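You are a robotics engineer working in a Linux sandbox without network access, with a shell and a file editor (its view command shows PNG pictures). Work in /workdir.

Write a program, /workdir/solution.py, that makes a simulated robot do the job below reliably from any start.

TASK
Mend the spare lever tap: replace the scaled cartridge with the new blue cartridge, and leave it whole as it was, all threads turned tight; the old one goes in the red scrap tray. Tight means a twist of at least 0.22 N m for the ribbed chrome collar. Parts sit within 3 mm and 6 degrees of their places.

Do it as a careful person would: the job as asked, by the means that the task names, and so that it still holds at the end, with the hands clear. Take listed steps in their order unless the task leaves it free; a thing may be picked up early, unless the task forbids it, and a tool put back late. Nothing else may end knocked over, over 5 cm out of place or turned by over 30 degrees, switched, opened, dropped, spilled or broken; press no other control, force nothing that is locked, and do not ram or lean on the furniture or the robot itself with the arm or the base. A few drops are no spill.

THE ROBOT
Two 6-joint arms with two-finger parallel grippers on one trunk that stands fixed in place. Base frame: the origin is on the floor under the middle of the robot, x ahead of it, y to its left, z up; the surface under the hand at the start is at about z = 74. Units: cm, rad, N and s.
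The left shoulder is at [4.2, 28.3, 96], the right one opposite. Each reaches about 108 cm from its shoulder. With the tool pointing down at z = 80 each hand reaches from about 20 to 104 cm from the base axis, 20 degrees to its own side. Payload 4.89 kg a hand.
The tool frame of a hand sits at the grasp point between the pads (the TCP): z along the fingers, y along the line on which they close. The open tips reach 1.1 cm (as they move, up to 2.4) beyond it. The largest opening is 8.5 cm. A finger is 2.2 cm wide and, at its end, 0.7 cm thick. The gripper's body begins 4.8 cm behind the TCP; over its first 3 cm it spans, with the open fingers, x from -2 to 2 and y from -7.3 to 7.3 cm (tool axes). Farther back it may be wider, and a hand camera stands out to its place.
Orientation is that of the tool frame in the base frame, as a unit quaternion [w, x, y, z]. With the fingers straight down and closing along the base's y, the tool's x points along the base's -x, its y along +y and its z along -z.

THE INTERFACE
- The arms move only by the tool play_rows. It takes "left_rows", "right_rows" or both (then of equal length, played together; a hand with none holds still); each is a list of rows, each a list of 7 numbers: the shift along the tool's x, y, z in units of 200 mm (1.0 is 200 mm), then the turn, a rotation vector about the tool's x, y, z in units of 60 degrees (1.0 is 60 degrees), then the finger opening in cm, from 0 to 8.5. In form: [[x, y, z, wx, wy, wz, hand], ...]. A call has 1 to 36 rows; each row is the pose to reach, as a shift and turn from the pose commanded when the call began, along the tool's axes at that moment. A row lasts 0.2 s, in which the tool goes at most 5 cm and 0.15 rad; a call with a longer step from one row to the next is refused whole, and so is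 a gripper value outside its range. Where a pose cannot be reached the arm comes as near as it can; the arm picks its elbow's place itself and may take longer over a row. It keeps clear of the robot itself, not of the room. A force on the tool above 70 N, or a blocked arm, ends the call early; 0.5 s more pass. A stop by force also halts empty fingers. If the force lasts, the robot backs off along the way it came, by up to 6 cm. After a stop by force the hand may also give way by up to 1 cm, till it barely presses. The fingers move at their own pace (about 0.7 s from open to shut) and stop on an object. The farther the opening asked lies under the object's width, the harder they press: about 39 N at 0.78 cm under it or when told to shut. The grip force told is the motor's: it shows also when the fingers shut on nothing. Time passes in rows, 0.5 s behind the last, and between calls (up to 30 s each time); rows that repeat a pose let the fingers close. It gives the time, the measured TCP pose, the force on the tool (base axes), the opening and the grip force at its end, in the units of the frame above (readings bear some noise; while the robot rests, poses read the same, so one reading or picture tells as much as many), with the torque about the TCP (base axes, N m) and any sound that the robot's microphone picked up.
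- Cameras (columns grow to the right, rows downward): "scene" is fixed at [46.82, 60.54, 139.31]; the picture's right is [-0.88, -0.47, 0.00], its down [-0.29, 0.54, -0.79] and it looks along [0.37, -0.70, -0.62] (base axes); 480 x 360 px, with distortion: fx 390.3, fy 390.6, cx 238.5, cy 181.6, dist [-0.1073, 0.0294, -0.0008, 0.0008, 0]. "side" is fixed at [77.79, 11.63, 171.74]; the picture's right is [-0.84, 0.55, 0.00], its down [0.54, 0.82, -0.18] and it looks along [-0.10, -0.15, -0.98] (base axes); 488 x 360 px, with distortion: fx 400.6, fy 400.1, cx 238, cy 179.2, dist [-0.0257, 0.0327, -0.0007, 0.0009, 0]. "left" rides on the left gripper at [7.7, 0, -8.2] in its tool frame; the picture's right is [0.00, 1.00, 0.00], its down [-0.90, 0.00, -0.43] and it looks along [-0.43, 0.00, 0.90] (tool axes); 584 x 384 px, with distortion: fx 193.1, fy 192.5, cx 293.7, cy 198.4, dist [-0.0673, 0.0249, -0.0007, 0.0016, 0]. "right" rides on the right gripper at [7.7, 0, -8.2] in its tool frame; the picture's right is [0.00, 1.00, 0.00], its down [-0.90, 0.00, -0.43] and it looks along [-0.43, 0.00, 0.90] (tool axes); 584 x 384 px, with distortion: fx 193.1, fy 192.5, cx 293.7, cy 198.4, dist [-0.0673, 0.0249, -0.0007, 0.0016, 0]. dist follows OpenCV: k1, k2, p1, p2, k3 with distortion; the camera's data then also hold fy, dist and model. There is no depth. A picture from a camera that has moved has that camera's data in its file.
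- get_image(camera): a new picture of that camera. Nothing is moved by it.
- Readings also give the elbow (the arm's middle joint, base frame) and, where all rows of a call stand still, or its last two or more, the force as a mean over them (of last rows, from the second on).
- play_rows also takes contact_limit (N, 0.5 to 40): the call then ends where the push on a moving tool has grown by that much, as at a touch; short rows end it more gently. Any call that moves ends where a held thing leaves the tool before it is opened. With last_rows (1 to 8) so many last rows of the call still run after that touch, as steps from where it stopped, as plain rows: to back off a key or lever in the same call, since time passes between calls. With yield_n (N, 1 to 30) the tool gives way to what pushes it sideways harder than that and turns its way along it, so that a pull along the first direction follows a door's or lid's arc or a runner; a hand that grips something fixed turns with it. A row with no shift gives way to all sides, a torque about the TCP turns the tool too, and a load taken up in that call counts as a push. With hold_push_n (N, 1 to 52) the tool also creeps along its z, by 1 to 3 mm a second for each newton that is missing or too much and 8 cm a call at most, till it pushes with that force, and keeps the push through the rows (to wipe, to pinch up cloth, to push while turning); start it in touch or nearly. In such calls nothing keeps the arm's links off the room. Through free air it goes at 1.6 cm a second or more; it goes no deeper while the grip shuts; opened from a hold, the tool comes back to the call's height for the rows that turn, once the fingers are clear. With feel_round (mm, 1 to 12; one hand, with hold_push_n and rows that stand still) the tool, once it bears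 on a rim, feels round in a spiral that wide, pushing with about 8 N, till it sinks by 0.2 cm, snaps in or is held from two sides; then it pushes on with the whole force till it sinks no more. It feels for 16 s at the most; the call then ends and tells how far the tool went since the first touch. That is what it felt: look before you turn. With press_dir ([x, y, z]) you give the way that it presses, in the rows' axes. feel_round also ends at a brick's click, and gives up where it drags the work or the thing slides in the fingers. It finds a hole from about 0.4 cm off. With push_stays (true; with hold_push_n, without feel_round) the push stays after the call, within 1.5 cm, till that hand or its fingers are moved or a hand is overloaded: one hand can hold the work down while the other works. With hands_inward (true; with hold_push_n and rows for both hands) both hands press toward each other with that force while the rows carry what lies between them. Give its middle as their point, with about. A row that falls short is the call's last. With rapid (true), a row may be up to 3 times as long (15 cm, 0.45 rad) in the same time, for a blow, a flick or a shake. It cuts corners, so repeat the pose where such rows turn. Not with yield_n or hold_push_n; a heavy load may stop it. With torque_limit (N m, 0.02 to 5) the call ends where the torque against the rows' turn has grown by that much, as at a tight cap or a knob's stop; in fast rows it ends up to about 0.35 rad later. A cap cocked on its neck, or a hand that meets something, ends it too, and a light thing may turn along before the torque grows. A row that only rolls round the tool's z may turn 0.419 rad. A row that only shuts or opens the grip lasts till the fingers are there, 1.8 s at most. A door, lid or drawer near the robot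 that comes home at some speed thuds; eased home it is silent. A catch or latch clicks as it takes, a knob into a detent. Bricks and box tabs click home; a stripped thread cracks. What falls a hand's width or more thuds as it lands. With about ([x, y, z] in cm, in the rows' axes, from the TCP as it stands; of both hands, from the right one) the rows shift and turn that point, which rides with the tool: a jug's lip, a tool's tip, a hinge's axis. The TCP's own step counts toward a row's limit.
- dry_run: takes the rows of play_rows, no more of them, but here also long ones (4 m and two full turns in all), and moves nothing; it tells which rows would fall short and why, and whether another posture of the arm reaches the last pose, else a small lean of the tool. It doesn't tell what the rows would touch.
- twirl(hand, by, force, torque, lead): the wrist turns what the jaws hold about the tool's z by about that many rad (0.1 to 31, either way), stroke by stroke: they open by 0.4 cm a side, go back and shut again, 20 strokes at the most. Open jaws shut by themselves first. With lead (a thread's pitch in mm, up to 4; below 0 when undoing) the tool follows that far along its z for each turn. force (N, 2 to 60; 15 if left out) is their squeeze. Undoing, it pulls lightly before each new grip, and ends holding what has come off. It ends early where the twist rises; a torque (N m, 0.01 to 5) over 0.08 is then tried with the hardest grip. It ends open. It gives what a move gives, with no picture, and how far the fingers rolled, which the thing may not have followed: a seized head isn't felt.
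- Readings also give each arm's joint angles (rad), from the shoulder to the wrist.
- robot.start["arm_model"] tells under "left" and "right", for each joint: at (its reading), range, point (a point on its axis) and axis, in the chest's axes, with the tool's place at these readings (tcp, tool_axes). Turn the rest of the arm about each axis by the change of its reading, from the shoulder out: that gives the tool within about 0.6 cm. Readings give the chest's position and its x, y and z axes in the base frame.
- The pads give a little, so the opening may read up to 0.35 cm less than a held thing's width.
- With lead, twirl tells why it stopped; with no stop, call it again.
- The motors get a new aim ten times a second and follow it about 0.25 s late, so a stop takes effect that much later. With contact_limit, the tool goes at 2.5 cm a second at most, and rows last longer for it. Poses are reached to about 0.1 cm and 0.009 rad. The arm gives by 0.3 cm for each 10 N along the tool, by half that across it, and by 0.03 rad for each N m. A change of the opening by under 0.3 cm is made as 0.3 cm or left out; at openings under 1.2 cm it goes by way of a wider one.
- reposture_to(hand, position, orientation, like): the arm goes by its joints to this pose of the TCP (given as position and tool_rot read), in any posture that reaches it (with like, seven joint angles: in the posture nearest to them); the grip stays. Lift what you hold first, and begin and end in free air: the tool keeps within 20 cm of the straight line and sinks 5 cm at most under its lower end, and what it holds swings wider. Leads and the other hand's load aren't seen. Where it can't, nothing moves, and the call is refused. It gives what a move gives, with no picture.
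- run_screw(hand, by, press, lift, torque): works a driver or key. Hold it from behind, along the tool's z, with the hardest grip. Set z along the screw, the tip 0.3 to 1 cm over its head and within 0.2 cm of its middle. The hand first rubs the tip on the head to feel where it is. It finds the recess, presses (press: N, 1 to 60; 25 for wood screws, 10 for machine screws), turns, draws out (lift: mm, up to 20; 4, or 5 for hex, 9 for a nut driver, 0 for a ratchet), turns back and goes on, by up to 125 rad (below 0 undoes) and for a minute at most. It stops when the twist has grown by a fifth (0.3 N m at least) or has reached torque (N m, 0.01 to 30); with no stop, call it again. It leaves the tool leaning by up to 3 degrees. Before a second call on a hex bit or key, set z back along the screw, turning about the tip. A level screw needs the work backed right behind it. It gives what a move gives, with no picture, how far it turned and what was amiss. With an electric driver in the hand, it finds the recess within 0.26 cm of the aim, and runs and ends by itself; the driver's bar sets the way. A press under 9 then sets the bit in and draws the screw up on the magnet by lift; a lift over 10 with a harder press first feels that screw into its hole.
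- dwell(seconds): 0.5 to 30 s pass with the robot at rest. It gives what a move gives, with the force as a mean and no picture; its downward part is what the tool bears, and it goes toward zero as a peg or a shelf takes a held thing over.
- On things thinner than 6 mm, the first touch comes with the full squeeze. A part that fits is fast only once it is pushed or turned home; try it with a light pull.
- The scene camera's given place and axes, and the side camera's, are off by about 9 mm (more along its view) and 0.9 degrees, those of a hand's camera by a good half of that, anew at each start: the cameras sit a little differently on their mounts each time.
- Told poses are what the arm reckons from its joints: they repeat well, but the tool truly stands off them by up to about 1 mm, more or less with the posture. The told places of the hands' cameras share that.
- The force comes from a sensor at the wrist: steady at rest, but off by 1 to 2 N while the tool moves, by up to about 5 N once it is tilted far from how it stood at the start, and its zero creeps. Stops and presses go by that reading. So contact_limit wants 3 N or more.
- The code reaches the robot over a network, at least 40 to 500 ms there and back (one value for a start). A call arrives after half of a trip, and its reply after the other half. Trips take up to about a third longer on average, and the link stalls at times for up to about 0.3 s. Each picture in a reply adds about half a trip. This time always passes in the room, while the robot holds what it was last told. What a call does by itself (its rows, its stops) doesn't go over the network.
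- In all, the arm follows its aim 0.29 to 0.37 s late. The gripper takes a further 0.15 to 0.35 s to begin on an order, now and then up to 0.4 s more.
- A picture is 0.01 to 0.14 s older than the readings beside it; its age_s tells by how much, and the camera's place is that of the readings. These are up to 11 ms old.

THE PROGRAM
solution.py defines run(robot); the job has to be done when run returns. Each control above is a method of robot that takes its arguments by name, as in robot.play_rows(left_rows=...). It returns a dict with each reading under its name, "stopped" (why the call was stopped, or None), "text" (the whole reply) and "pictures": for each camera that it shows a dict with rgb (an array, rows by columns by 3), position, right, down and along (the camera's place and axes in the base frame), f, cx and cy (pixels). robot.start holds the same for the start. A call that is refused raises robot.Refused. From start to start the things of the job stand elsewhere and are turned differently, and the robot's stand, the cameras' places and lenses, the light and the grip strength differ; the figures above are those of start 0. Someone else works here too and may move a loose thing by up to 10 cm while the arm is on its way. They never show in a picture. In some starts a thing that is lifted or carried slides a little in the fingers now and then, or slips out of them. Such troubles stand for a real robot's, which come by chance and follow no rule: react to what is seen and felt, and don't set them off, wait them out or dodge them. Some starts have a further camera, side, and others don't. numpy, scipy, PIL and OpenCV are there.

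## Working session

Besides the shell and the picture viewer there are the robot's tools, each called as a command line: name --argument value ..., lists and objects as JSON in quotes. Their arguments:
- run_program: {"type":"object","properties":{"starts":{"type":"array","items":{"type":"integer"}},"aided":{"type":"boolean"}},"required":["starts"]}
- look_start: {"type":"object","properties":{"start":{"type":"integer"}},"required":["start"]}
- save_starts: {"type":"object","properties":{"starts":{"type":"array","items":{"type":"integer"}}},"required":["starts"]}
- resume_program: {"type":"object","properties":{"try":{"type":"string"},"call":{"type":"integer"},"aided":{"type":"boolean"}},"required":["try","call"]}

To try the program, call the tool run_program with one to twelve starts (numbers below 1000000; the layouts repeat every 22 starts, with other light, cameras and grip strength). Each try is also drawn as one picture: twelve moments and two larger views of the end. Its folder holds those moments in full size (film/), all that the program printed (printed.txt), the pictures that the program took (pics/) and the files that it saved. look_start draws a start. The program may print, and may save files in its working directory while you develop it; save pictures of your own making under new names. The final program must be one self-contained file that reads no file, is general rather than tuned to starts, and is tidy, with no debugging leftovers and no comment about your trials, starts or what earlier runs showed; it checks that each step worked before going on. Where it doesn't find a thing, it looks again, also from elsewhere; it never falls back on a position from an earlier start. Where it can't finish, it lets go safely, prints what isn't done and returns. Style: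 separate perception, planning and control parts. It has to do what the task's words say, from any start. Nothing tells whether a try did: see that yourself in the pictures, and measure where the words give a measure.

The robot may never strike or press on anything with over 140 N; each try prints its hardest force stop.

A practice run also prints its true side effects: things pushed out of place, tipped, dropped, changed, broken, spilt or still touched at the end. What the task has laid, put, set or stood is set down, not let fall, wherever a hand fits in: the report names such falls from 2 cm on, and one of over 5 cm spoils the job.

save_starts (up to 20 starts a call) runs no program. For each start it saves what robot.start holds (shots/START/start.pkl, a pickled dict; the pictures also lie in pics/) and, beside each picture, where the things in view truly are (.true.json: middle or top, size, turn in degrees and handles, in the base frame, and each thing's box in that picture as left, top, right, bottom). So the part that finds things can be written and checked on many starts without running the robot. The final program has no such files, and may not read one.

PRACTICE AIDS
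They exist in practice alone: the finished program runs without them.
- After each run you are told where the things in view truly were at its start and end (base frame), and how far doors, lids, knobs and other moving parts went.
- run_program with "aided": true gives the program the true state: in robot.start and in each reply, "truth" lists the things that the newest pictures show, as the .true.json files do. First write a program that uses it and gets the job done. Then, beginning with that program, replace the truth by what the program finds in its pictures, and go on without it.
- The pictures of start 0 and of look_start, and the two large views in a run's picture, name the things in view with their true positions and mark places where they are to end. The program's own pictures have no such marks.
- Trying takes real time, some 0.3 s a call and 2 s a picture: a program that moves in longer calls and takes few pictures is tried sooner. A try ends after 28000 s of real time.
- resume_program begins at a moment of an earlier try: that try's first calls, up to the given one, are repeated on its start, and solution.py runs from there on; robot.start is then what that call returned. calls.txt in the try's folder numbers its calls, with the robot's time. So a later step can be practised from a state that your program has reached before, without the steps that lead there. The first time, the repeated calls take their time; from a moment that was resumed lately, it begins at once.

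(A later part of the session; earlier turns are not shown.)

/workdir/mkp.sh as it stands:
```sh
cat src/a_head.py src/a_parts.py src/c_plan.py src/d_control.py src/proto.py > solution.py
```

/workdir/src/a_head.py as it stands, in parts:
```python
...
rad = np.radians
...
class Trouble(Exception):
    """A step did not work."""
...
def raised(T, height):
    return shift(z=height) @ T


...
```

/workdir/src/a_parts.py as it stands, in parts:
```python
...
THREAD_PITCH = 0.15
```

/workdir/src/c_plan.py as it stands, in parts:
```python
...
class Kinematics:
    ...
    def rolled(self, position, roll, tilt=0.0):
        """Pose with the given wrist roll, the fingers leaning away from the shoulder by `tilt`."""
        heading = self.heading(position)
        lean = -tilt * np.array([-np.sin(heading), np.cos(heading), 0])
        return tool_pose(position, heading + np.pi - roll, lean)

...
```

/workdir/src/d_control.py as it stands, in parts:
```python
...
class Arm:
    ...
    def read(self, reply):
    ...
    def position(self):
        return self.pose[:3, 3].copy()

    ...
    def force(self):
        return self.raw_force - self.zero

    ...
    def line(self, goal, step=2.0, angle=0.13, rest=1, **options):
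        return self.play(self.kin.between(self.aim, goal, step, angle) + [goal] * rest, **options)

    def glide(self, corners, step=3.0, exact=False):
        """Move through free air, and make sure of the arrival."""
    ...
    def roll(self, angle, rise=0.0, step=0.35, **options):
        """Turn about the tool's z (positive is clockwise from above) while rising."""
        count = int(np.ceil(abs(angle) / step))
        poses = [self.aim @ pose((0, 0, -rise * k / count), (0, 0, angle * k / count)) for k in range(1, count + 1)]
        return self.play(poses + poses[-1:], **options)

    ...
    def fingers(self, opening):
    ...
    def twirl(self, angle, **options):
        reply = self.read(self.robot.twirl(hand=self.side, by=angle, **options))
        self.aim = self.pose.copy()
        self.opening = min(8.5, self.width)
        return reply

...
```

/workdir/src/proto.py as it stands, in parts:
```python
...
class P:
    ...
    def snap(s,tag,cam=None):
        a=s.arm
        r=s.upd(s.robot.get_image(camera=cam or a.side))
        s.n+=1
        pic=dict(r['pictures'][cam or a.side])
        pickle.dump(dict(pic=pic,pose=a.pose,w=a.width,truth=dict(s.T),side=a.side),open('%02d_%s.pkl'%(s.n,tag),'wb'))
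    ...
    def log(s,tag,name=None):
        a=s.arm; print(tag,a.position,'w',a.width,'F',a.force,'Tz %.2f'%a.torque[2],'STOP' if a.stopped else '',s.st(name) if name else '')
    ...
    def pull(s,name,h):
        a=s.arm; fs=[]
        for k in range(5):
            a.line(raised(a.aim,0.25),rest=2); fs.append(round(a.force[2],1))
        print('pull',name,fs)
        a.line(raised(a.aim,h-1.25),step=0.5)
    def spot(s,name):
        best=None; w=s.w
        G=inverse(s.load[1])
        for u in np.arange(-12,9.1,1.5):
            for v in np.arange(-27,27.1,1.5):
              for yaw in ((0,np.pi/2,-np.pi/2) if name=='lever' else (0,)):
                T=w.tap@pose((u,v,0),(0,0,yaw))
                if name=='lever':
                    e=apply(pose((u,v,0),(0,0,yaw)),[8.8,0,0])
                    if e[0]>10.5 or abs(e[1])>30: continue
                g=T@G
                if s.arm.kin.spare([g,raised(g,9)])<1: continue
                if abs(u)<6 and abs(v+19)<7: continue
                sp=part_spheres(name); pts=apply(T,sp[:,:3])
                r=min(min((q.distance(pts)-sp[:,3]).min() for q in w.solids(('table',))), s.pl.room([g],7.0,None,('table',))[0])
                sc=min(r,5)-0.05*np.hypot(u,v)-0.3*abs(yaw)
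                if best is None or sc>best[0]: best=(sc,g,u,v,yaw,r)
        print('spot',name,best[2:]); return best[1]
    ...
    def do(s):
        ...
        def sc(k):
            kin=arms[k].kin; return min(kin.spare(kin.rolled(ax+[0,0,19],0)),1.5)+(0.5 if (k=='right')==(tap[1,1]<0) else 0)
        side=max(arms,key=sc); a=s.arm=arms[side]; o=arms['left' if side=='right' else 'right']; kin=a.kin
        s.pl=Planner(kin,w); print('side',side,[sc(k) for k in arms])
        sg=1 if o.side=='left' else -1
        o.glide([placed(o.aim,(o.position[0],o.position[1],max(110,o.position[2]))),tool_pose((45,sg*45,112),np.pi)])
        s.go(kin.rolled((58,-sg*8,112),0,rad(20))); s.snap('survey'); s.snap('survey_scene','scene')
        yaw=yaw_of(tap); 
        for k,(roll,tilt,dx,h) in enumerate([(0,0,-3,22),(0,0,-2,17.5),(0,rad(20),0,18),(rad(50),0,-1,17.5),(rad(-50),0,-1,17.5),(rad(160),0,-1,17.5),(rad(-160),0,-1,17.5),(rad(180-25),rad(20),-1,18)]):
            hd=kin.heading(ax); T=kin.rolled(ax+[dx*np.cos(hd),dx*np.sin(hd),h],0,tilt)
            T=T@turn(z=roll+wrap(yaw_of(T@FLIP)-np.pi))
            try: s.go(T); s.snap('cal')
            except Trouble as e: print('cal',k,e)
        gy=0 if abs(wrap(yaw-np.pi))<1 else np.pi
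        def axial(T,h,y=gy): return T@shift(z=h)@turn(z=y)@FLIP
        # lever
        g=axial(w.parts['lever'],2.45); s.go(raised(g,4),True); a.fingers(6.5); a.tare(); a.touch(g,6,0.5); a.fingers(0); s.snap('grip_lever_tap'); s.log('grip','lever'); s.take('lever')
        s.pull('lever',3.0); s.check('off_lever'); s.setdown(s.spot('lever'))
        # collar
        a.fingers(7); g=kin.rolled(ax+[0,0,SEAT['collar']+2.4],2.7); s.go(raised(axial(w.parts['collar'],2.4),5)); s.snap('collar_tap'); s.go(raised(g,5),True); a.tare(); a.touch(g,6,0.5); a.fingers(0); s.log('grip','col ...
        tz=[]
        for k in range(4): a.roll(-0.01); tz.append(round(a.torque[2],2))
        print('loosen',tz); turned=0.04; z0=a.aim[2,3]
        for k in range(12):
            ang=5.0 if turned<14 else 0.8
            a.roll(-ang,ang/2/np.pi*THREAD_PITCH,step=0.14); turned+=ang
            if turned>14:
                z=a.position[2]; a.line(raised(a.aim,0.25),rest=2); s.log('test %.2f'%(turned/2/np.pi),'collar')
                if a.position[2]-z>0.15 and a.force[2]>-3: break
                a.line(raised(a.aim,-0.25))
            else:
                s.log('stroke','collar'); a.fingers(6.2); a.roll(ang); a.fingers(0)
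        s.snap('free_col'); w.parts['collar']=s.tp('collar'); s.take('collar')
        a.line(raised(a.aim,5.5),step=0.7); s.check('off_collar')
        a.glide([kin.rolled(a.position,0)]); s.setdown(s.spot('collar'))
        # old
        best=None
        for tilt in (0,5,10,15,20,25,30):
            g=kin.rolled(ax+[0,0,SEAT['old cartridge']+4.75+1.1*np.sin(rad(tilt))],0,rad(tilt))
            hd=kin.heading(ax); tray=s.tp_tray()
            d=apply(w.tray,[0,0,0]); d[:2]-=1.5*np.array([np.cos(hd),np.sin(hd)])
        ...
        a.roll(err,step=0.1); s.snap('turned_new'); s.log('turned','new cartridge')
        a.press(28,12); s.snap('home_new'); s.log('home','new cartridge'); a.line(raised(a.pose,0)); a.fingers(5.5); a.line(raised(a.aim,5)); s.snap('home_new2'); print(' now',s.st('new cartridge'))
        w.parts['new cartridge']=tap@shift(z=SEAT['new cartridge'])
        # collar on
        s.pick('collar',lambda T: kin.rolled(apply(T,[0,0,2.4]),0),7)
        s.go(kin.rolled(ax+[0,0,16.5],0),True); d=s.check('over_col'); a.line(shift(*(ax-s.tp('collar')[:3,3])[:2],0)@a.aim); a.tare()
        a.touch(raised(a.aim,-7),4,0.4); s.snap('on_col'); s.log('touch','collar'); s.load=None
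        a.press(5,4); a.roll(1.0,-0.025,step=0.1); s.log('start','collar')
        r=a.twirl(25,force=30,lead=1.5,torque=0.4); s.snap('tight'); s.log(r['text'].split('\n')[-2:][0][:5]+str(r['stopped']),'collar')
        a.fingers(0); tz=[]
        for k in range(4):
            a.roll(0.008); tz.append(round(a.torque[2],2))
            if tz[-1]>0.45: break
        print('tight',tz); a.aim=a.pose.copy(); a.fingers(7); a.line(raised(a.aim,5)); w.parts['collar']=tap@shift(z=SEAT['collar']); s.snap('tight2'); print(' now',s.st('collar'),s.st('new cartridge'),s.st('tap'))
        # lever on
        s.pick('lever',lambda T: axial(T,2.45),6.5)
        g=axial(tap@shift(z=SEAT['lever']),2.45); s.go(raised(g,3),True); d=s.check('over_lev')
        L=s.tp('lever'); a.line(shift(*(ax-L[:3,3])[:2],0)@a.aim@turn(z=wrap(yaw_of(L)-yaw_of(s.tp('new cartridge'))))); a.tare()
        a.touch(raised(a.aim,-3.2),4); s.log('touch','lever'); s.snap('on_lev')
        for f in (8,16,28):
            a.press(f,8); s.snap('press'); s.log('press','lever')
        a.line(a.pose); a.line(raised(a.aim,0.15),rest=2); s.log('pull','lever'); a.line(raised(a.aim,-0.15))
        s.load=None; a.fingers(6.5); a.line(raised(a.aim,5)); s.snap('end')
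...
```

run_program --starts '[2,5,8,11,14,17,30,43]' --aided true

```text
start 2: the program ran to its end; ended at 37 s after 23 calls; force stops 0; side effects: none; picture: runs/017_start2/film.png
truly, at the start (base frame, cm): new blue cartridge middle [90.8, -4.4, 78.3], turned 31.0 degrees; ribbed chrome collar middle [81.5, 6.0, 84.1], turned -90.0 degrees; chrome tap lever middle [78.2, 6.0, 87.7], turned -90.0 degrees; scrap tray top [81.5, 25.0, 75.5], turned -90.0 degrees; red scrap tray middle [81.5, 25.0, 76.2], turned -90.0 degrees
truly, at the end (base frame, cm): new blue cartridge middle [90.8, -4.4, 78.3], turned 31.0 degrees; ribbed chrome collar middle [82.4, 6.0, 84.1], turned -90.0 degrees; chrome tap lever middle [79.1, 6.0, 87.8], turned -90.0 degrees; scrap tray top [81.5, 25.0, 75.5], turned -90.0 degrees; spare lever tap middle [79.5, 6.0, 79.3], turned -90.0 degrees; lever tap work board middle [83.5, 6.0, 75.1], turned -90.0 degrees; red scrap tray middle [81.5, 25.0, 76.2], turned -90.0 degrees; lever tap leaflet middle [111.2, 7.8, 87.3], turned -91.0 degrees
lever [6.7, 10.7, 14.0, 17.0, -2.2] z 89.77
back [ 0.3 -0.2  2.8] [81.48  6.   88.69]
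push [-0.7  0.5 10.1] [81.5   6.01 88.68]
test [ 0.3 -0.3 -1.2] [81.47  6.03 88.74]
weight [ -0.2   0.7 -24. ] [81.49  6.03 86.36] [-0.08  0.03 -0.05]

start 5: the program ran to its end; ended at 44 s after 24 calls; force stops 0; side effects: none; picture: runs/017_start5/film.png
truly, at the start (base frame, cm): new blue cartridge middle [79.6, -15.9, 78.3], turned 178.0 degrees; ribbed chrome collar middle [76.5, 1.0, 84.1], turned -90.0 degrees; chrome tap lever middle [73.2, 1.0, 87.7], turned -90.0 degrees; scrap tray top [76.5, 20.0, 75.5], turned -90.0 degrees; red scrap tray middle [76.5, 20.0, 76.2], turned -90.0 degrees; spare lever tap middle [73.5, 1.0, 79.3], turned -90.0 degrees
truly, at the end (base frame, cm): new blue cartridge middle [79.6, -15.9, 78.3], turned 178.0 degrees; ribbed chrome collar middle [78.6, 0.9, 84.1], turned -90.0 degrees; chrome tap lever middle [75.3, 0.9, 87.8], turned -90.0 degrees; scrap tray top [76.5, 20.0, 75.5], turned -90.0 degrees; spare lever tap middle [75.6, 0.9, 79.3], turned -90.0 degrees; lever tap work board middle [78.5, 1.0, 75.1], turned -90.0 degrees; red scrap tray middle [76.5, 20.0, 76.2], turned -90.0 degrees; lever tap leaflet middle [104.2, 6.4, 87.3], turned -90.0 degrees
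lever [7.2, 10.9, 14.2, 17.0, 20.4, -1.4] z 89.84
back [-0.2  0.2  2.8] [76.54  1.01 88.74]
push [-1.5 -0.8 11.9] [76.54  1.01 88.73]
test [ 0.   0.2 -0.6] [76.54  1.01 88.78]
weight [  0.6  -0.7 -23.1] [76.53  0.95 87.16] [-0.09 -0.06 -0.01]

start 8: the program ran to its end; ended at 39 s after 24 calls; force stops 0; side effects: none; picture: runs/017_start8/film.png
truly, at the start (base frame, cm): new blue cartridge middle [90.1, -11.6, 78.3], turned 2.0 degrees; ribbed chrome collar middle [81.5, -9.0, 84.1], turned -90.0 degrees; chrome tap lever middle [78.1, -9.0, 87.7], turned -90.0 degrees; scrap tray top [81.5, 10.0, 75.5], turned -90.0 degrees
truly, at the end (base frame, cm): new blue cartridge middle [90.4, -11.5, 78.3], turned 0.0 degrees; ribbed chrome collar middle [83.7, -9.0, 84.1], turned -90.0 degrees; chrome tap lever middle [80.4, -9.0, 87.8], turned -90.0 degrees; scrap tray top [81.5, 10.0, 75.5], turned -90.0 degrees; spare lever tap middle [80.7, -9.0, 79.3], turned -90.0 degrees; lever tap work board middle [83.5, -9.0, 75.1], turned -90.0 degrees; red scrap tray middle [81.5, 10.0, 76.2], turned -90.0 degrees; lever tap leaflet middle [109.9, -6.5, 87.3], turned -92.0 degrees
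lever [4.8, 8.4, 11.4, 14.4, 17.5, -0.7] z 89.77
back [-2.6 -0.3  1. ] [81.55 -9.03 88.73]
push [-3.6 -0.7 10. ] [81.55 -9.02 88.72]
test [-0.3  0.1 -1.4] [81.55 -9.02 88.78]
weight [  1.    0.  -22.8] [81.56 -8.98 87.14] [0.12 0.1  0.  ]

start 11: the program ran to its end; ended at 39 s after 23 calls; force stops 0; side effects: none; picture: runs/017_start11/film.png
truly, at the start (base frame, cm): new blue cartridge middle [88.5, -21.5, 78.3], turned -17.0 degrees; ribbed chrome collar middle [81.5, -4.0, 84.1], turned -90.0 degrees; chrome tap lever middle [78.1, -4.0, 87.7], turned -90.0 degrees; scrap tray top [81.5, 15.0, 75.5], turned -90.0 degrees; red scrap tray middle [81.5, 15.0, 76.2], turned -90.0 degrees; spare lever tap middle [78.5, -4.0, 79.3], turned -90.0 degrees
truly, at the end (base frame, cm): new blue cartridge middle [88.5, -21.5, 78.3], turned -17.0 degrees; ribbed chrome collar middle [83.4, -4.0, 84.1], turned -90.0 degrees; chrome tap lever middle [80.1, -4.0, 87.8], turned -90.0 degrees; scrap tray top [81.5, 15.0, 75.5], turned -90.0 degrees; spare lever tap middle [80.5, -4.0, 79.3], turned -90.0 degrees; lever tap work board middle [83.5, -4.0, 75.1], turned -90.0 degrees; red scrap tray middle [81.5, 15.0, 76.2], turned -90.0 degrees; lever tap leaflet middle [111.4, -6.9, 87.3], turned -88.0 degrees
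lever [7.9, 11.5, 14.7, 17.6, -0.8] z 89.78
back [-0.2 -0.5  1.8] [81.51 -4.03 88.73]
push [-0.8 -0.7 11. ] [81.54 -4.01 88.72]
test [ 0.  -0.3 -0.9] [81.55 -4.03 88.78]
weight [  0.3   0.5 -22.8] [81.56 -4.04 87.12] [-0.01 -0.05  0.  ]

start 14: the program ran to its end; ended at 33 s after 19 calls; force stops 0; side effects: none; picture: runs/017_start14/film.png
truly, at the start (base frame, cm): new blue cartridge middle [84.1, -28.3, 78.3], turned 10.0 degrees; ribbed chrome collar middle [81.5, -9.0, 84.1], turned -90.0 degrees; chrome tap lever middle [78.1, -9.0, 87.7], turned -90.0 degrees; scrap tray top [81.5, 10.0, 75.5], turned -90.0 degrees; red scrap tray middle [81.5, 10.0, 76.2], turned -90.0 degrees
truly, at the end (base frame, cm): new blue cartridge middle [84.1, -28.3, 78.3], turned 10.0 degrees; ribbed chrome collar middle [83.5, -9.1, 84.1], turned -90.0 degrees; chrome tap lever middle [80.2, -9.1, 87.7], turned -91.0 degrees; scrap tray top [81.5, 10.0, 75.5], turned -90.0 degrees; spare lever tap middle [80.6, -9.1, 79.3], turned -91.0 degrees; lever tap work board middle [83.5, -9.0, 75.1], turned -90.0 degrees; red scrap tray middle [81.5, 10.0, 76.2], turned -90.0 degrees; lever tap leaflet middle [112.4, -3.9, 87.3], turned -89.0 degrees
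lever [3.9] z 88.64
back [ 1.9  2.4 -0.2] [81.54 -8.94 88.63]
push [0.3 1.8 8.5] [81.54 -8.94 88.63]
test [ 2.6  2.7 -4.3] [81.54 -8.95 88.63]
weight [ -1.   -0.9 -23.6] [81.53 -9.01 86.86] [ 0.15 -0.16 -0.08]

start 17: the program ran to its end; ended at 38 s after 24 calls; force stops 0; side effects: none; picture: runs/017_start17/film.png
truly, at the start (base frame, cm): new blue cartridge middle [83.1, -35.0, 78.3], turned -31.0 degrees; ribbed chrome collar middle [76.5, -14.0, 84.1], turned -90.0 degrees; chrome tap lever middle [73.1, -14.0, 87.7], turned -90.0 degrees; scrap tray top [76.5, 5.0, 75.5], turned -90.0 degrees; spare lever tap middle [73.5, -14.0, 79.3], turned -90.0 degrees; red scrap tray middle [76.5, 5.0, 76.2], turned -90.0 degrees; lever tap work board middle [78.5, -14.0, 75.1], turned -90.0 degrees
truly, at the end (base frame, cm): new blue cartridge middle [83.1, -35.0, 78.3], turned -31.0 degrees; ribbed chrome collar middle [78.5, -14.0, 84.1], turned -90.0 degrees; chrome tap lever middle [75.2, -14.0, 87.8], turned -90.0 degrees; scrap tray top [76.5, 5.0, 75.5], turned -90.0 degrees; spare lever tap middle [75.6, -14.0, 79.3], turned -90.0 degrees; lever tap work board middle [78.5, -14.0, 75.1], turned -90.0 degrees; red scrap tray middle [76.5, 5.0, 76.2], turned -90.0 degrees; lever tap leaflet middle [105.8, -12.9, 87.3], turned -89.0 degrees
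lever [7.8, 11.5, 14.7, 17.4, 20.5, 0.2] z 89.78
back [-0.3  0.1  2. ] [ 76.57 -13.98  88.72]
push [-2.6 -0.5 12.1] [ 76.56 -13.98  88.71]
test [ 0.4  0.5 -1.1] [ 76.54 -13.99  88.79]
weight [  0.5   1.  -24.2] [ 76.53 -14.    87.15] [-0.07 -0.04 -0.01]

start 30: the program ran to its end; ended at 35 s after 23 calls; force stops 0; side effects: none; picture: runs/017_start30/film.png
truly, at the start (base frame, cm): new blue cartridge middle [90.1, -11.6, 78.3], turned 2.0 degrees; ribbed chrome collar middle [81.5, -9.0, 84.1], turned -90.0 degrees; chrome tap lever middle [78.1, -9.0, 87.7], turned -90.0 degrees; scrap tray top [81.5, 10.0, 75.5], turned -90.0 degrees; spare lever tap middle [78.5, -9.0, 79.3], turned -90.0 degrees; lever tap work board middle [83.5, -9.0, 75.1], turned -90.0 degrees
truly, at the end (base frame, cm): new blue cartridge middle [90.1, -11.6, 78.3], turned 2.0 degrees; ribbed chrome collar middle [82.3, -9.0, 84.1], turned -90.0 degrees; chrome tap lever middle [79.0, -9.0, 87.8], turned -90.0 degrees; scrap tray top [81.5, 10.0, 75.5], turned -90.0 degrees; spare lever tap middle [79.4, -9.0, 79.3], turned -90.0 degrees; lever tap work board middle [83.5, -9.0, 75.1], turned -90.0 degrees; red scrap tray middle [81.5, 10.0, 76.2], turned -90.0 degrees; lever tap leaflet middle [109.9, -6.5, 87.3], turned -92.0 degrees
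lever [7.2, 11.3, 14.0, 17.3, 1.0] z 89.36
back [0.1 0.1 2.3] [81.55 -9.04 88.73]
push [-0.7 -0.5 11.4] [81.58 -9.02 88.72]
test [ 0.2  0.  -0.7] [81.59 -9.02 88.79]
weight [ -1.6   0.1 -23.6] [81.53 -9.01 86.41] [-0.05 -0.03 -0.06]

start 43: the program ran to its end; ended at 42 s after 24 calls; force stops 0; side effects: none; picture: runs/017_start43/film.png
truly, at the start (base frame, cm): new blue cartridge middle [84.0, -15.9, 78.3], turned 21.0 degrees; ribbed chrome collar middle [76.5, 1.0, 84.1], turned -90.0 degrees; chrome tap lever middle [73.2, 1.0, 87.7], turned -90.0 degrees; scrap tray top [76.5, 20.0, 75.5], turned -90.0 degrees; red scrap tray middle [76.5, 20.0, 76.2], turned -90.0 degrees; spare lever tap middle [73.5, 1.0, 79.3], turned -90.0 degrees; lever tap work board middle [78.5, 1.0, 75.1], turned -90.0 degrees
truly, at the end (base frame, cm): new blue cartridge middle [84.0, -15.9, 78.3], turned 21.0 degrees; ribbed chrome collar middle [78.6, 1.1, 84.1], turned -90.0 degrees; chrome tap lever middle [75.3, 1.1, 87.8], turned -90.0 degrees; scrap tray top [76.5, 20.0, 75.5], turned -90.0 degrees; spare lever tap middle [75.7, 1.1, 79.3], turned -90.0 degrees; lever tap work board middle [78.5, 1.0, 75.1], turned -90.0 degrees; red scrap tray middle [76.5, 20.0, 76.2], turned -90.0 degrees; lever tap leaflet middle [103.7, 3.1, 87.3], turned -90.0 degrees
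lever [4.9, 6.7, 9.1, 11.0, 13.6, 1.2] z 89.4
back [-1.1 -0.6  2.8] [76.47  0.98 88.77]
push [-2.5 -1.5 11.3] [76.47  0.98 88.76]
test [-0.4 -0.1 -0.9] [76.47  0.98 88.82]
weight [  0.4  -0.7 -22.6] [76.51  1.03 87.22] [ 0.11 -0.02  0.  ]
```

```bash
cd /workdir; ls -l --time-style=full-iso runs/0{17,18,19,20,21,22,23,24}*/printed.txt | awk '{print $7,$9}'
```

```text
16:10:58.056277579 runs/017_start11/printed.txt
16:10:13.040539279 runs/017_start14/printed.txt
16:10:24.512276164 runs/017_start17/printed.txt
16:10:21.268276027 runs/017_start2/printed.txt
16:10:53.340277380 runs/017_start30/printed.txt
16:11:06.532753490 runs/017_start43/printed.txt
16:10:34.764387358 runs/017_start5/printed.txt
16:11:00.501448926 runs/017_start8/printed.txtls: cannot access 'runs/018*/printed.txt': No such file or directory
ls: cannot access 'runs/019*/printed.txt': No such file or directory
ls: cannot access 'runs/020*/printed.txt': No such file or directory
ls: cannot access 'runs/021*/printed.txt': No such file or directory
ls: cannot access 'runs/022*/printed.txt': No such file or directory
ls: cannot access 'runs/023*/printed.txt': No such file or directory
ls: cannot access 'runs/024*/printed.txt': No such file or directory
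```

```bash
cd /workdir; python3 - <<'E'
s=open('src/proto.py').read()
a=s.index("        tz=[]\n        for k in range(4): a.roll(-0.01)"); b=s.index("        s.snap('free_col')")
s=s[:a]+"""        turned=0
        for k,ang in enumerate([5.4,5.4,5.4,2.0,0.6,0.6,0.6,0.6]):
            a.roll(-ang,ang/2/np.pi*THREAD_PITCH,step=0.41); turned+=ang
            if turned>16:
                z=a.position[2]; a.line(raised(a.aim,0.25),rest=1); s.log('test %.2f'%(turned/2/np.pi),'collar')
                if a.position[2]-z>0.15 and a.force[2]>-3: break
                a.line(raised(a.aim,-0.25),rest=0)
            if k<3: a.fingers(6.2); a.roll(ang,step=0.41); a.fingers(0)
        else: raise Trouble('collar stuck')
"""+s[b:]
s=s.replace("""        for k in range(5):
            a.line(raised(a.aim,0.25),rest=2); fs.append(round(a.force[2],1))
        print('pull',name,fs)
        a.line(raised(a.aim,h-1.25),step=0.5)""","""        if name=='lever': a.line(raised(a.aim,h),step=1.5); s.log('pulled','lever'); return
        a.line(raised(a.aim,1.25),step=0.4); s.log('pull',name)
        a.line(raised(a.aim,h-1.25),step=0.5)""")
s=s.replace("np.arange(-12,9.1,1.5)","np.arange(-9,9.1,3)").replace("np.arange(-27,27.1,1.5)","np.arange(-27,27.1,3)")
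s=s.replace("for f in (8,16,28):","for f in (10,20,30,40):").replace("s.snap('press'); ","")
s=s.replace("(rad(160),0,-1,17.5),(rad(-160),0,-1,17.5),(rad(180-25),rad(20),-1,18)","(rad(140),0,-1,17.5)")
s=s.replace("r=a.twirl(25,force=30,lead=1.5,torque=0.4)","""a.fingers(6.2); a.glide([kin.rolled(ax+[0,0,a.aim[2,3]-75.1],-2.7)]);
        for k in range(3):
            a.fingers(0); a.roll(5.0,-5/2/np.pi*THREAD_PITCH,step=0.41,torque_limit=0.2); s.log('stroke','collar'); a.fingers(6.2); a.roll(-5,step=0.41)
        r=a.twirl(25,force=30,lead=1.5,torque=0.4)""")
open('src/proto.py','w').write(s)
E
sh mkp.sh
```

```text
(no output)
```

run_program --starts '[0,1,2,3,4,5,6,7,8,9,10,16]' --aided true

```text
start 0: the program ran to its end; ended at 190 s after 110 calls; force stops 0; side effects: none; picture: runs/018_start0/film.png
truly, at the start (base frame, cm): new blue cartridge middle [78.9, -18.8, 78.3], turned -91.0 degrees; ribbed chrome collar middle [76.5, 1.0, 84.1], turned -90.0 degrees; chrome tap lever middle [73.2, 1.0, 87.7], turned -90.0 degrees; scrap tray top [76.5, 20.0, 75.5], turned -90.0 degrees; red scrap tray middle [76.5, 20.0, 76.2], turned -90.0 degrees; spare lever tap middle [73.5, 1.0, 79.3], turned -90.0 degrees; lever tap work board middle [78.5, 1.0, 75.1], turned -90.0 degrees
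truly, at the end (base frame, cm): new blue cartridge middle [68.9, -10.8, 76.9], turned 22.0 degrees; ribbed chrome collar middle [85.6, -10.9, 76.5], turned -89.0 degrees; chrome tap lever middle [67.5, -22.6, 76.6], turned -180.0 degrees; scaled cartridge middle [74.7, 19.5, 78.7], turned -90.0 degrees; scrap tray top [76.5, 20.0, 75.5], turned -90.0 degrees; spare lever tap middle [73.6, 1.0, 79.3], turned -90.0 degrees; lever tap work board middle [78.5, 1.0, 75.1], turned -90.0 degrees; lever tap leaflet middle [104.2, 0.3, 87.3], turned -90.0 degrees; red scrap tray middle [76.5, 20.0, 76.2], turned -90.0 degrees
side right [1.5, 2.0]
grip [76.45  0.96 88.63] w 4.14 F [0.2 0.2 0.1] Tz 0.00  ([73.2, 1.0, 87.7], -90.0, 0)
   text ['heard: pop']
pulled [76.47  1.01 91.6 ] w 4.14 F [ 0.2  0.  -1.8] Tz -0.02  ([73.2, 1.0, 90.7], -90.0, 0)
spot lever (np.float64(9.0), np.float64(27.0), -1.5707963267948966, np.float64(5.162675915383917))
set [ 67.43 -25.93  77.56] w 4.14 F [0.  0.  0.9] Tz -0.01 STOP ([67.4, -22.6, 76.6], -180.0, 0)
  now ([67.5, -22.6, 76.6], -180.0, 0)
grip [76.51  1.01 85.09] w 4.9 F [0.4 0.1 0.2] Tz -0.03  ([76.5, 1.0, 84.1], -90.0, 0)
test 2.58 [76.57  0.97 85.5 ] w 5.05 F [ 0.7 -0.5 -5. ] Tz 0.02  ([76.5, 1.0, 84.5], 118.0, 0)
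test 2.90 [76.43  0.98 85.51] w 4.9 F [-1.9 -1.1 -5. ] Tz -0.05  ([76.5, 1.0, 84.6], -127.0, 0)
test 2.99 [76.44  0.94 85.53] w 4.9 F [-2.5 -2.  -5.3] Tz -0.06  ([76.5, 1.0, 84.6], -92.0, 0)
test 3.09 [76.55  0.99 85.73] w 4.9 F [-1.4 -1.1  0.2] Tz -0.03  ([76.6, 1.0, 84.8], -58.0, 0)
spot collar (np.float64(-9.0), np.float64(12.0), 0, np.float64(2.3433750531626143))
set [ 85.54 -10.97  77.45] w 4.9 F [0.7 0.1 1.6] Tz -0.04 STOP ([85.6, -10.9, 76.5], -89.0, 0)
  now ([85.6, -10.9, 76.5], -89.0, 0)
old tilt 5
grip [76.45  0.99 86.28] w 3.5 F [ 0.  -0.4  1.1] Tz -0.04  ([76.5, 1.0, 84.4], -90.0, 0)
pull [76.49  0.96 87.12] w 3.5 F [ -0.8  -0.2 -11.3] Tz -0.02  ([76.5, 1.0, 85.3], -90.0, 0)
set [75.15 19.44 80.66] w 3.5 F [-0.7 -0.4  0.6] Tz 0.01 STOP ([75.2, 19.5, 78.8], -90.0, 0)
  now ([74.7, 19.5, 78.7], -90.0, 7)
new tilt 0
grip [ 78.79 -18.76  78.96] w 3.5 F [0.5 0.2 0.5] Tz 0.00  ([78.9, -18.7, 78.3], -91.0, 8)
   text ['heard: thud']
   stop stopped in row 11 (right hand): the held thing left the tool; the commanded pose is now the measured one 190.4
TROUBLE the right hand did not get to [76.5  0.9 88.8]

start 1: the program ran to its end; ended at 455 s after 219 calls; force stops 0; side effects: none; picture: runs/018_start1/film.png
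truly, at the start (base frame, cm): new blue cartridge middle [82.1, -28.2, 78.3], turned -110.0 degrees; ribbed chrome collar middle [76.5, -9.0, 84.1], turned -90.0 degrees; chrome tap lever middle [73.1, -9.0, 87.7], turned -90.0 degrees; scrap tray top [76.5, 10.0, 75.5], turned -90.0 degrees; red scrap tray middle [76.5, 10.0, 76.2], turned -90.0 degrees; spare lever tap middle [73.5, -9.0, 79.3], turned -90.0 degrees
truly, at the end (base frame, cm): new blue cartridge middle [76.5, -9.0, 84.4], turned -90.0 degrees; ribbed chrome collar middle [76.5, -9.0, 84.1], turned -93.0 degrees; chrome tap lever middle [73.2, -9.0, 87.7], turned -91.0 degrees; scaled cartridge middle [74.6, 9.7, 78.7], turned -90.0 degrees; scrap tray top [76.5, 10.0, 75.5], turned -90.0 degrees; spare lever tap middle [73.6, -9.0, 79.3], turned -90.0 degrees; lever tap work board middle [78.5, -9.0, 75.1], turned -90.0 degrees; red scrap tray middle [76.5, 10.0, 76.2], turned -90.0 degrees; lever tap leaflet middle [106.6, -0.8, 87.3], turned -91.0 degrees
[76.5, -36.1, 76.5], -90.0, 0)
  now ([76.5, -36.1, 76.5], -89.0, 0)
old tilt 0
grip [76.45 -9.   86.15] w 3.44 F [-0.4 -0.5  0.1] Tz -0.01  ([76.5, -9.0, 84.4], -90.0, 0)
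pull [76.45 -9.03 87.32] w 3.44 F [-0.2 -0.1 -7.9] Tz -0.02  ([76.5, -9.0, 85.6], -90.0, 0)
set [75.02  9.63 80.53] w 3.44 F [0.5 0.2 0.9] Tz -0.02 STOP ([75.1, 9.6, 78.8], -90.0, 0)
  now ([74.6, 9.7, 78.7], -90.0, 7)
new tilt 0
grip [ 81.93 -28.13  79.08] w 3.53 F [ 0.3 -0.4  0.5] Tz 0.00  ([82.1, -28.1, 78.3], -110.0, 8)
touch [76.46 -9.15 86.6 ] w 3.44 F [ 0.2  0.2 -0.2] Tz 0.04 STOP ([76.5, -9.1, 85.9], -106.0, 3)
half [76.46 -9.14 86.61] w 3.44 F [ 1.2 -1.9 -1.7] Tz 0.02  ([76.4, -9.1, 85.9], -107.0, 3)
 now ([76.4, -9.1, 85.9], -107.0, 2)
turned [76.51 -9.   87.55] w 3.47 F [ 0.4 -0.2  0.4] Tz -0.02  ([76.4, -9.0, 85.8], -90.0, 1)
home [76.57 -8.96 86.19] w 3.47 F [-5.2 -2.4 29.4] Tz -0.07  ([76.5, -9.0, 84.4], -90.0, 0)
 now ([76.5, -9.0, 84.4], -90.0, 0)
grip [ 76.46 -36.12  77.54] w 5.0 F [0.  0.2 0.4] Tz 0.01  ([76.5, -36.1, 76.5], -89.0, 0)
touch [76.46 -9.   85.62] w 5.0 F [0.  0.5 1.5] Tz 0.02 STOP ([76.5, -9.0, 84.6], -68.0, 0)
start [76.47 -8.97 85.6 ] w 5.0 F [-1.  -0.2  5. ] Tz 0.03  ([76.5, -9.0, 84.6], -125.0, 0)
stroke [76.49 -9.03 85.28] w 5.0 F [-0.1  0.1  0.9] Tz 0.03  ([76.5, -9.0, 84.4], -51.0, 0)
stroke [76.5  -9.   85.14] w 4.91 F [ 0.5 -0.1  1. ] Tz 0.01  ([76.5, -9.0, 84.3], 22.0, 0)
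stroke [76.5  -9.02 85.03] w 5.04 F [-1.5  0.   1.3] Tz 0.03  ([76.5, -9.0, 84.2], 96.0, 0)
strokthe twist at the wrist rose to the torque asked for [76.49 -9.01 84.95] w 7.2 F [-0.1 -0.1  0.8] Tz -0.02 STOP ([76.5, -9.0, 84.1], -93.0, 0)
tight [np.float64(0.01), np.float64(0.17), np.float64(0.42), np.float64(0.63)]
 now ([76.5, -9.0, 84.1], -93.0, 0) ([76.5, -9.0, 84.4], -90.0, 0) ([73.5, -9.0, 79.3], -90.0, 0)
grip [ 67.65 -36.16  77.48] w 4.16 F [ 0.2 -0.2  0.1] Tz -0.01  ([67.6, -32.8, 76.6], -179.0, 0)
touch [76.57 -8.97 89.63] w 4.16 F [ 0.2 -0.7 -0.7] Tz -0.01 STOP ([73.2, -9.0, 88.8], -90.0, 0)
press [76.6  -8.94 88.66] w 4.16 F [-1.5 -2.4  9. ] Tz -0.01  ([73.2, -9.0, 87.8], -90.0, 0)
press [76.61 -8.94 88.64] w 4.16 F [-3.9 -3.7 20.3] Tz -0.01  ([73.2, -8.9, 87.8], -90.0, 0)
   text ['heard: snap']
press [76.57 -8.99 88.37] w 4.16 F [-6.8 -5.3 28.4] Tz 0.01  ([73.2, -9.0, 87.7], -91.0, 0)
press [76.68 -8.98 87.75] w 4.16 F [-5.3 -3.9 39.1] Tz 0.00  ([73.2, -9.0, 87.7], -91.0, 0)
pull [76.68 -8.98 87.75] w 4.16 F [ 3.   0.2 14.1] Tz 0.00  ([73.2, -9.0, 87.7], -91.0, 0)

start 2: the program ran to its end; ended at 413 s after 220 calls; force stops 0; side effects: none; picture: runs/018_start2/film.png
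truly, at the start (base frame, cm): new blue cartridge middle [90.8, -4.4, 78.3], turned 31.0 degrees; ribbed chrome collar middle [81.5, 6.0, 84.1], turned -90.0 degrees; chrome tap lever middle [78.2, 6.0, 87.7], turned -90.0 degrees; scrap tray top [81.5, 25.0, 75.5], turned -90.0 degrees; red scrap tray middle [81.5, 25.0, 76.2], turned -90.0 degrees
truly, at the end (base frame, cm): new blue cartridge middle [81.5, 6.0, 84.4], turned -90.0 degrees; ribbed chrome collar middle [81.5, 6.0, 84.1], turned -119.0 degrees; chrome tap lever middle [78.1, 6.0, 87.7], turned -90.0 degrees; scaled cartridge middle [79.6, 25.4, 78.7], turned -90.0 degrees; scrap tray top [81.5, 25.0, 75.5], turned -90.0 degrees; spare lever tap middle [78.5, 6.0, 79.3], turned -90.0 degrees; lever tap work board middle [83.5, 6.0, 75.1], turned -90.0 degrees; red scrap tray middle [81.5, 25.0, 76.2], turned -90.0 degrees; lever tap leaflet middle [111.2, 7.8, 87.3], turned -91.0 degrees
.92 F [ 0.3 -0.3  1.8] Tz 0.01 STOP ([90.6, 15.0, 76.5], -90.0, 0)
  now ([90.6, 15.0, 76.5], -90.0, 0)
old tilt 0
grip [81.5   6.   86.16] w 3.43 F [2.9 0.4 0.4] Tz -0.02  ([81.5, 6.0, 84.5], -90.0, 0)
pull [81.48  5.98 87.35] w 3.43 F [  1.4   0.7 -12. ] Tz 0.00  ([81.5, 6.0, 85.6], -90.0, 0)
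set [80.09 25.42 80.56] w 3.43 F [0.2 0.7 0.7] Tz -0.02 STOP ([80.1, 25.4, 78.8], -90.0, 0)
  now ([79.6, 25.4, 78.7], -90.0, 7)
new tilt 15
grip [90.83 -4.49 79.12] w 3.56 F [ 0.3  0.3 -0.1] Tz -0.02  ([90.8, -4.6, 78.3], 31.0, 8)
touch [81.55  6.16 86.87] w 3.56 F [ 0.6 -0.7 -1.9] Tz 0.01 STOP ([81.5, 6.0, 86.1], 31.0, 0)
half [81.54  6.16 86.86] w 3.56 F [ 0.2 -0.9  3.5] Tz 0.04  ([81.5, 6.0, 86.1], 31.0, 1)
 now ([81.5, 6.0, 86.1], 31.0, 1)
turned [81.46  6.02 87.76] w 3.46 F [-0.2 -0.7  0.5] Tz 0.00  ([81.5, 6.0, 86.0], -90.0, 0)
home [81.55  6.03 86.21] w 3.46 F [-6.   1.1 29.4] Tz -0.02  ([81.5, 6.0, 84.4], -90.0, 0)
 now ([81.5, 6.0, 84.5], -90.0, 0)
grip [90.63 15.04 77.57] w 4.95 F [ 0.3 -0.1  0.7] Tz 0.02  ([90.6, 15.0, 76.5], -90.0, 0)
touch [81.51  6.02 85.66] w 4.95 F [ 0.3 -0.2  0.6] Tz 0.00 STOP ([81.5, 6.0, 84.6], -97.0, 0)
start [81.49  6.   85.63] w 4.95 F [ 0.3 -2.2  5.8] Tz 0.04  ([81.5, 6.0, 84.6], -154.0, 0)
stroke [81.49  6.01 85.21] w 5.02 F [0. 0. 0.] Tz 0.03  ([81.5, 6.0, 84.4], -81.0, 0)
stroke [81.49  6.04 85.1 ] w 4.95 F [-0.7  0.5  0.2] Tz 0.01  ([81.5, 6.0, 84.3], -7.0, 0)
stroke [81.47  6.   84.97] w 5.02 F [ 0.1 -0.1  0.6] Tz 0.02  ([81.5, 6.0, 84.2], 67.0, 0)
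strokthe twist at the wrist rose to the torque asked for [81.45  6.02 84.87] w 7.29 F [-0.1 -0.2  0.2] Tz 0.00 STOP ([81.5, 6.0, 84.1], -119.0, 0)
tight [np.float64(0.2), np.float64(0.01), np.float64(0.04), np.float64(0.67)]
 now ([81.5, 6.0, 84.1], -119.0, 0) ([81.5, 6.0, 84.4], -90.0, 0) ([78.5, 6.0, 79.3], -90.0, 0)
grip [ 72.55 -18.1   77.53] w 4.16 F [ 1.4 -0.8  1.2] Tz -0.02  ([72.5, -14.7, 76.6], -180.0, 0)
touch [81.6   6.08 89.2 ] w 4.16 F [ 0.1 -0.9 -0.7] Tz 0.02 STOP ([78.1, 6.0, 88.3], -90.0, 0)
press [81.62  6.09 88.72] w 4.16 F [-0.9 -2.8 11.2] Tz 0.02  ([78.1, 6.0, 87.8], -90.0, 0)
press [81.65  6.09 88.71] w 4.16 F [ 0.  -1.6 19.7] Tz 0.02  ([78.2, 6.0, 87.8], -90.0, 0)
   text ['heard: snap']
press [81.63  6.03 88.6 ] w 4.16 F [-4.6 -1.2 28.9] Tz 0.03  ([78.1, 6.0, 87.7], -90.0, 0)
press [81.71  6.02 88.04] w 4.16 F [-4.3  0.4 36.4] Tz 0.06  ([78.2, 6.0, 87.7], -90.0, 0)
pull [81.71  6.03 88.04] w 4.16 F [ 4.4 -3.7 15.4] Tz 0.05  ([78.1, 6.0, 87.7], -90.0, 0)

start 3: the program ran to its end; ended at 418 s after 209 calls; force stops 0; side effects: none; picture: runs/018_start3/film.png
truly, at the start (base frame, cm): new blue cartridge middle [85.8, -4.6, 78.3], turned -21.0 degrees; ribbed chrome collar middle [86.5, 6.0, 84.1], turned -90.0 degrees; chrome tap lever middle [83.2, 6.0, 87.7], turned -90.0 degrees; scrap tray top [86.5, 25.0, 75.5], turned -90.0 degrees; red scrap tray middle [86.5, 25.0, 76.2], turned -90.0 degrees
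truly, at the end (base frame, cm): new blue cartridge middle [86.5, 6.0, 84.4], turned -90.0 degrees; ribbed chrome collar middle [86.5, 6.0, 84.1], turned -122.0 degrees; chrome tap lever middle [83.1, 6.0, 87.7], turned -90.0 degrees; scaled cartridge middle [84.5, 25.4, 78.7], turned -90.0 degrees; scrap tray top [86.5, 25.0, 75.5], turned -90.0 degrees; spare lever tap middle [83.5, 6.0, 79.3], turned -90.0 degrees; lever tap work board middle [88.5, 6.0, 75.1], turned -90.0 degrees; red scrap tray middle [86.5, 25.0, 76.2], turned -90.0 degrees; lever tap leaflet middle [115.6, -0.7, 87.3], turned -84.0 degrees
oat64(1.484957078023958))
set [77.54 17.94 77.54] w 4.91 F [-0.4  0.1  1.3] Tz 0.00 STOP ([77.5, 17.9, 76.5], -90.0, 0)
  now ([77.5, 17.9, 76.5], -90.0, 0)
old tilt 0
grip [86.58  5.98 86.21] w 3.44 F [0.1 0.  2.2] Tz -0.07  ([86.5, 6.0, 84.4], -90.0, 0)
pull [86.58  5.98 87.36] w 3.44 F [ -1.    0.2 -10.1] Tz -0.01  ([86.5, 6.0, 85.6], -90.0, 0)
set [85.07 25.39 80.6 ] w 3.44 F [-0.2 -0.2  1.2] Tz 0.00 STOP ([85.0, 25.4, 78.8], -90.0, 0)
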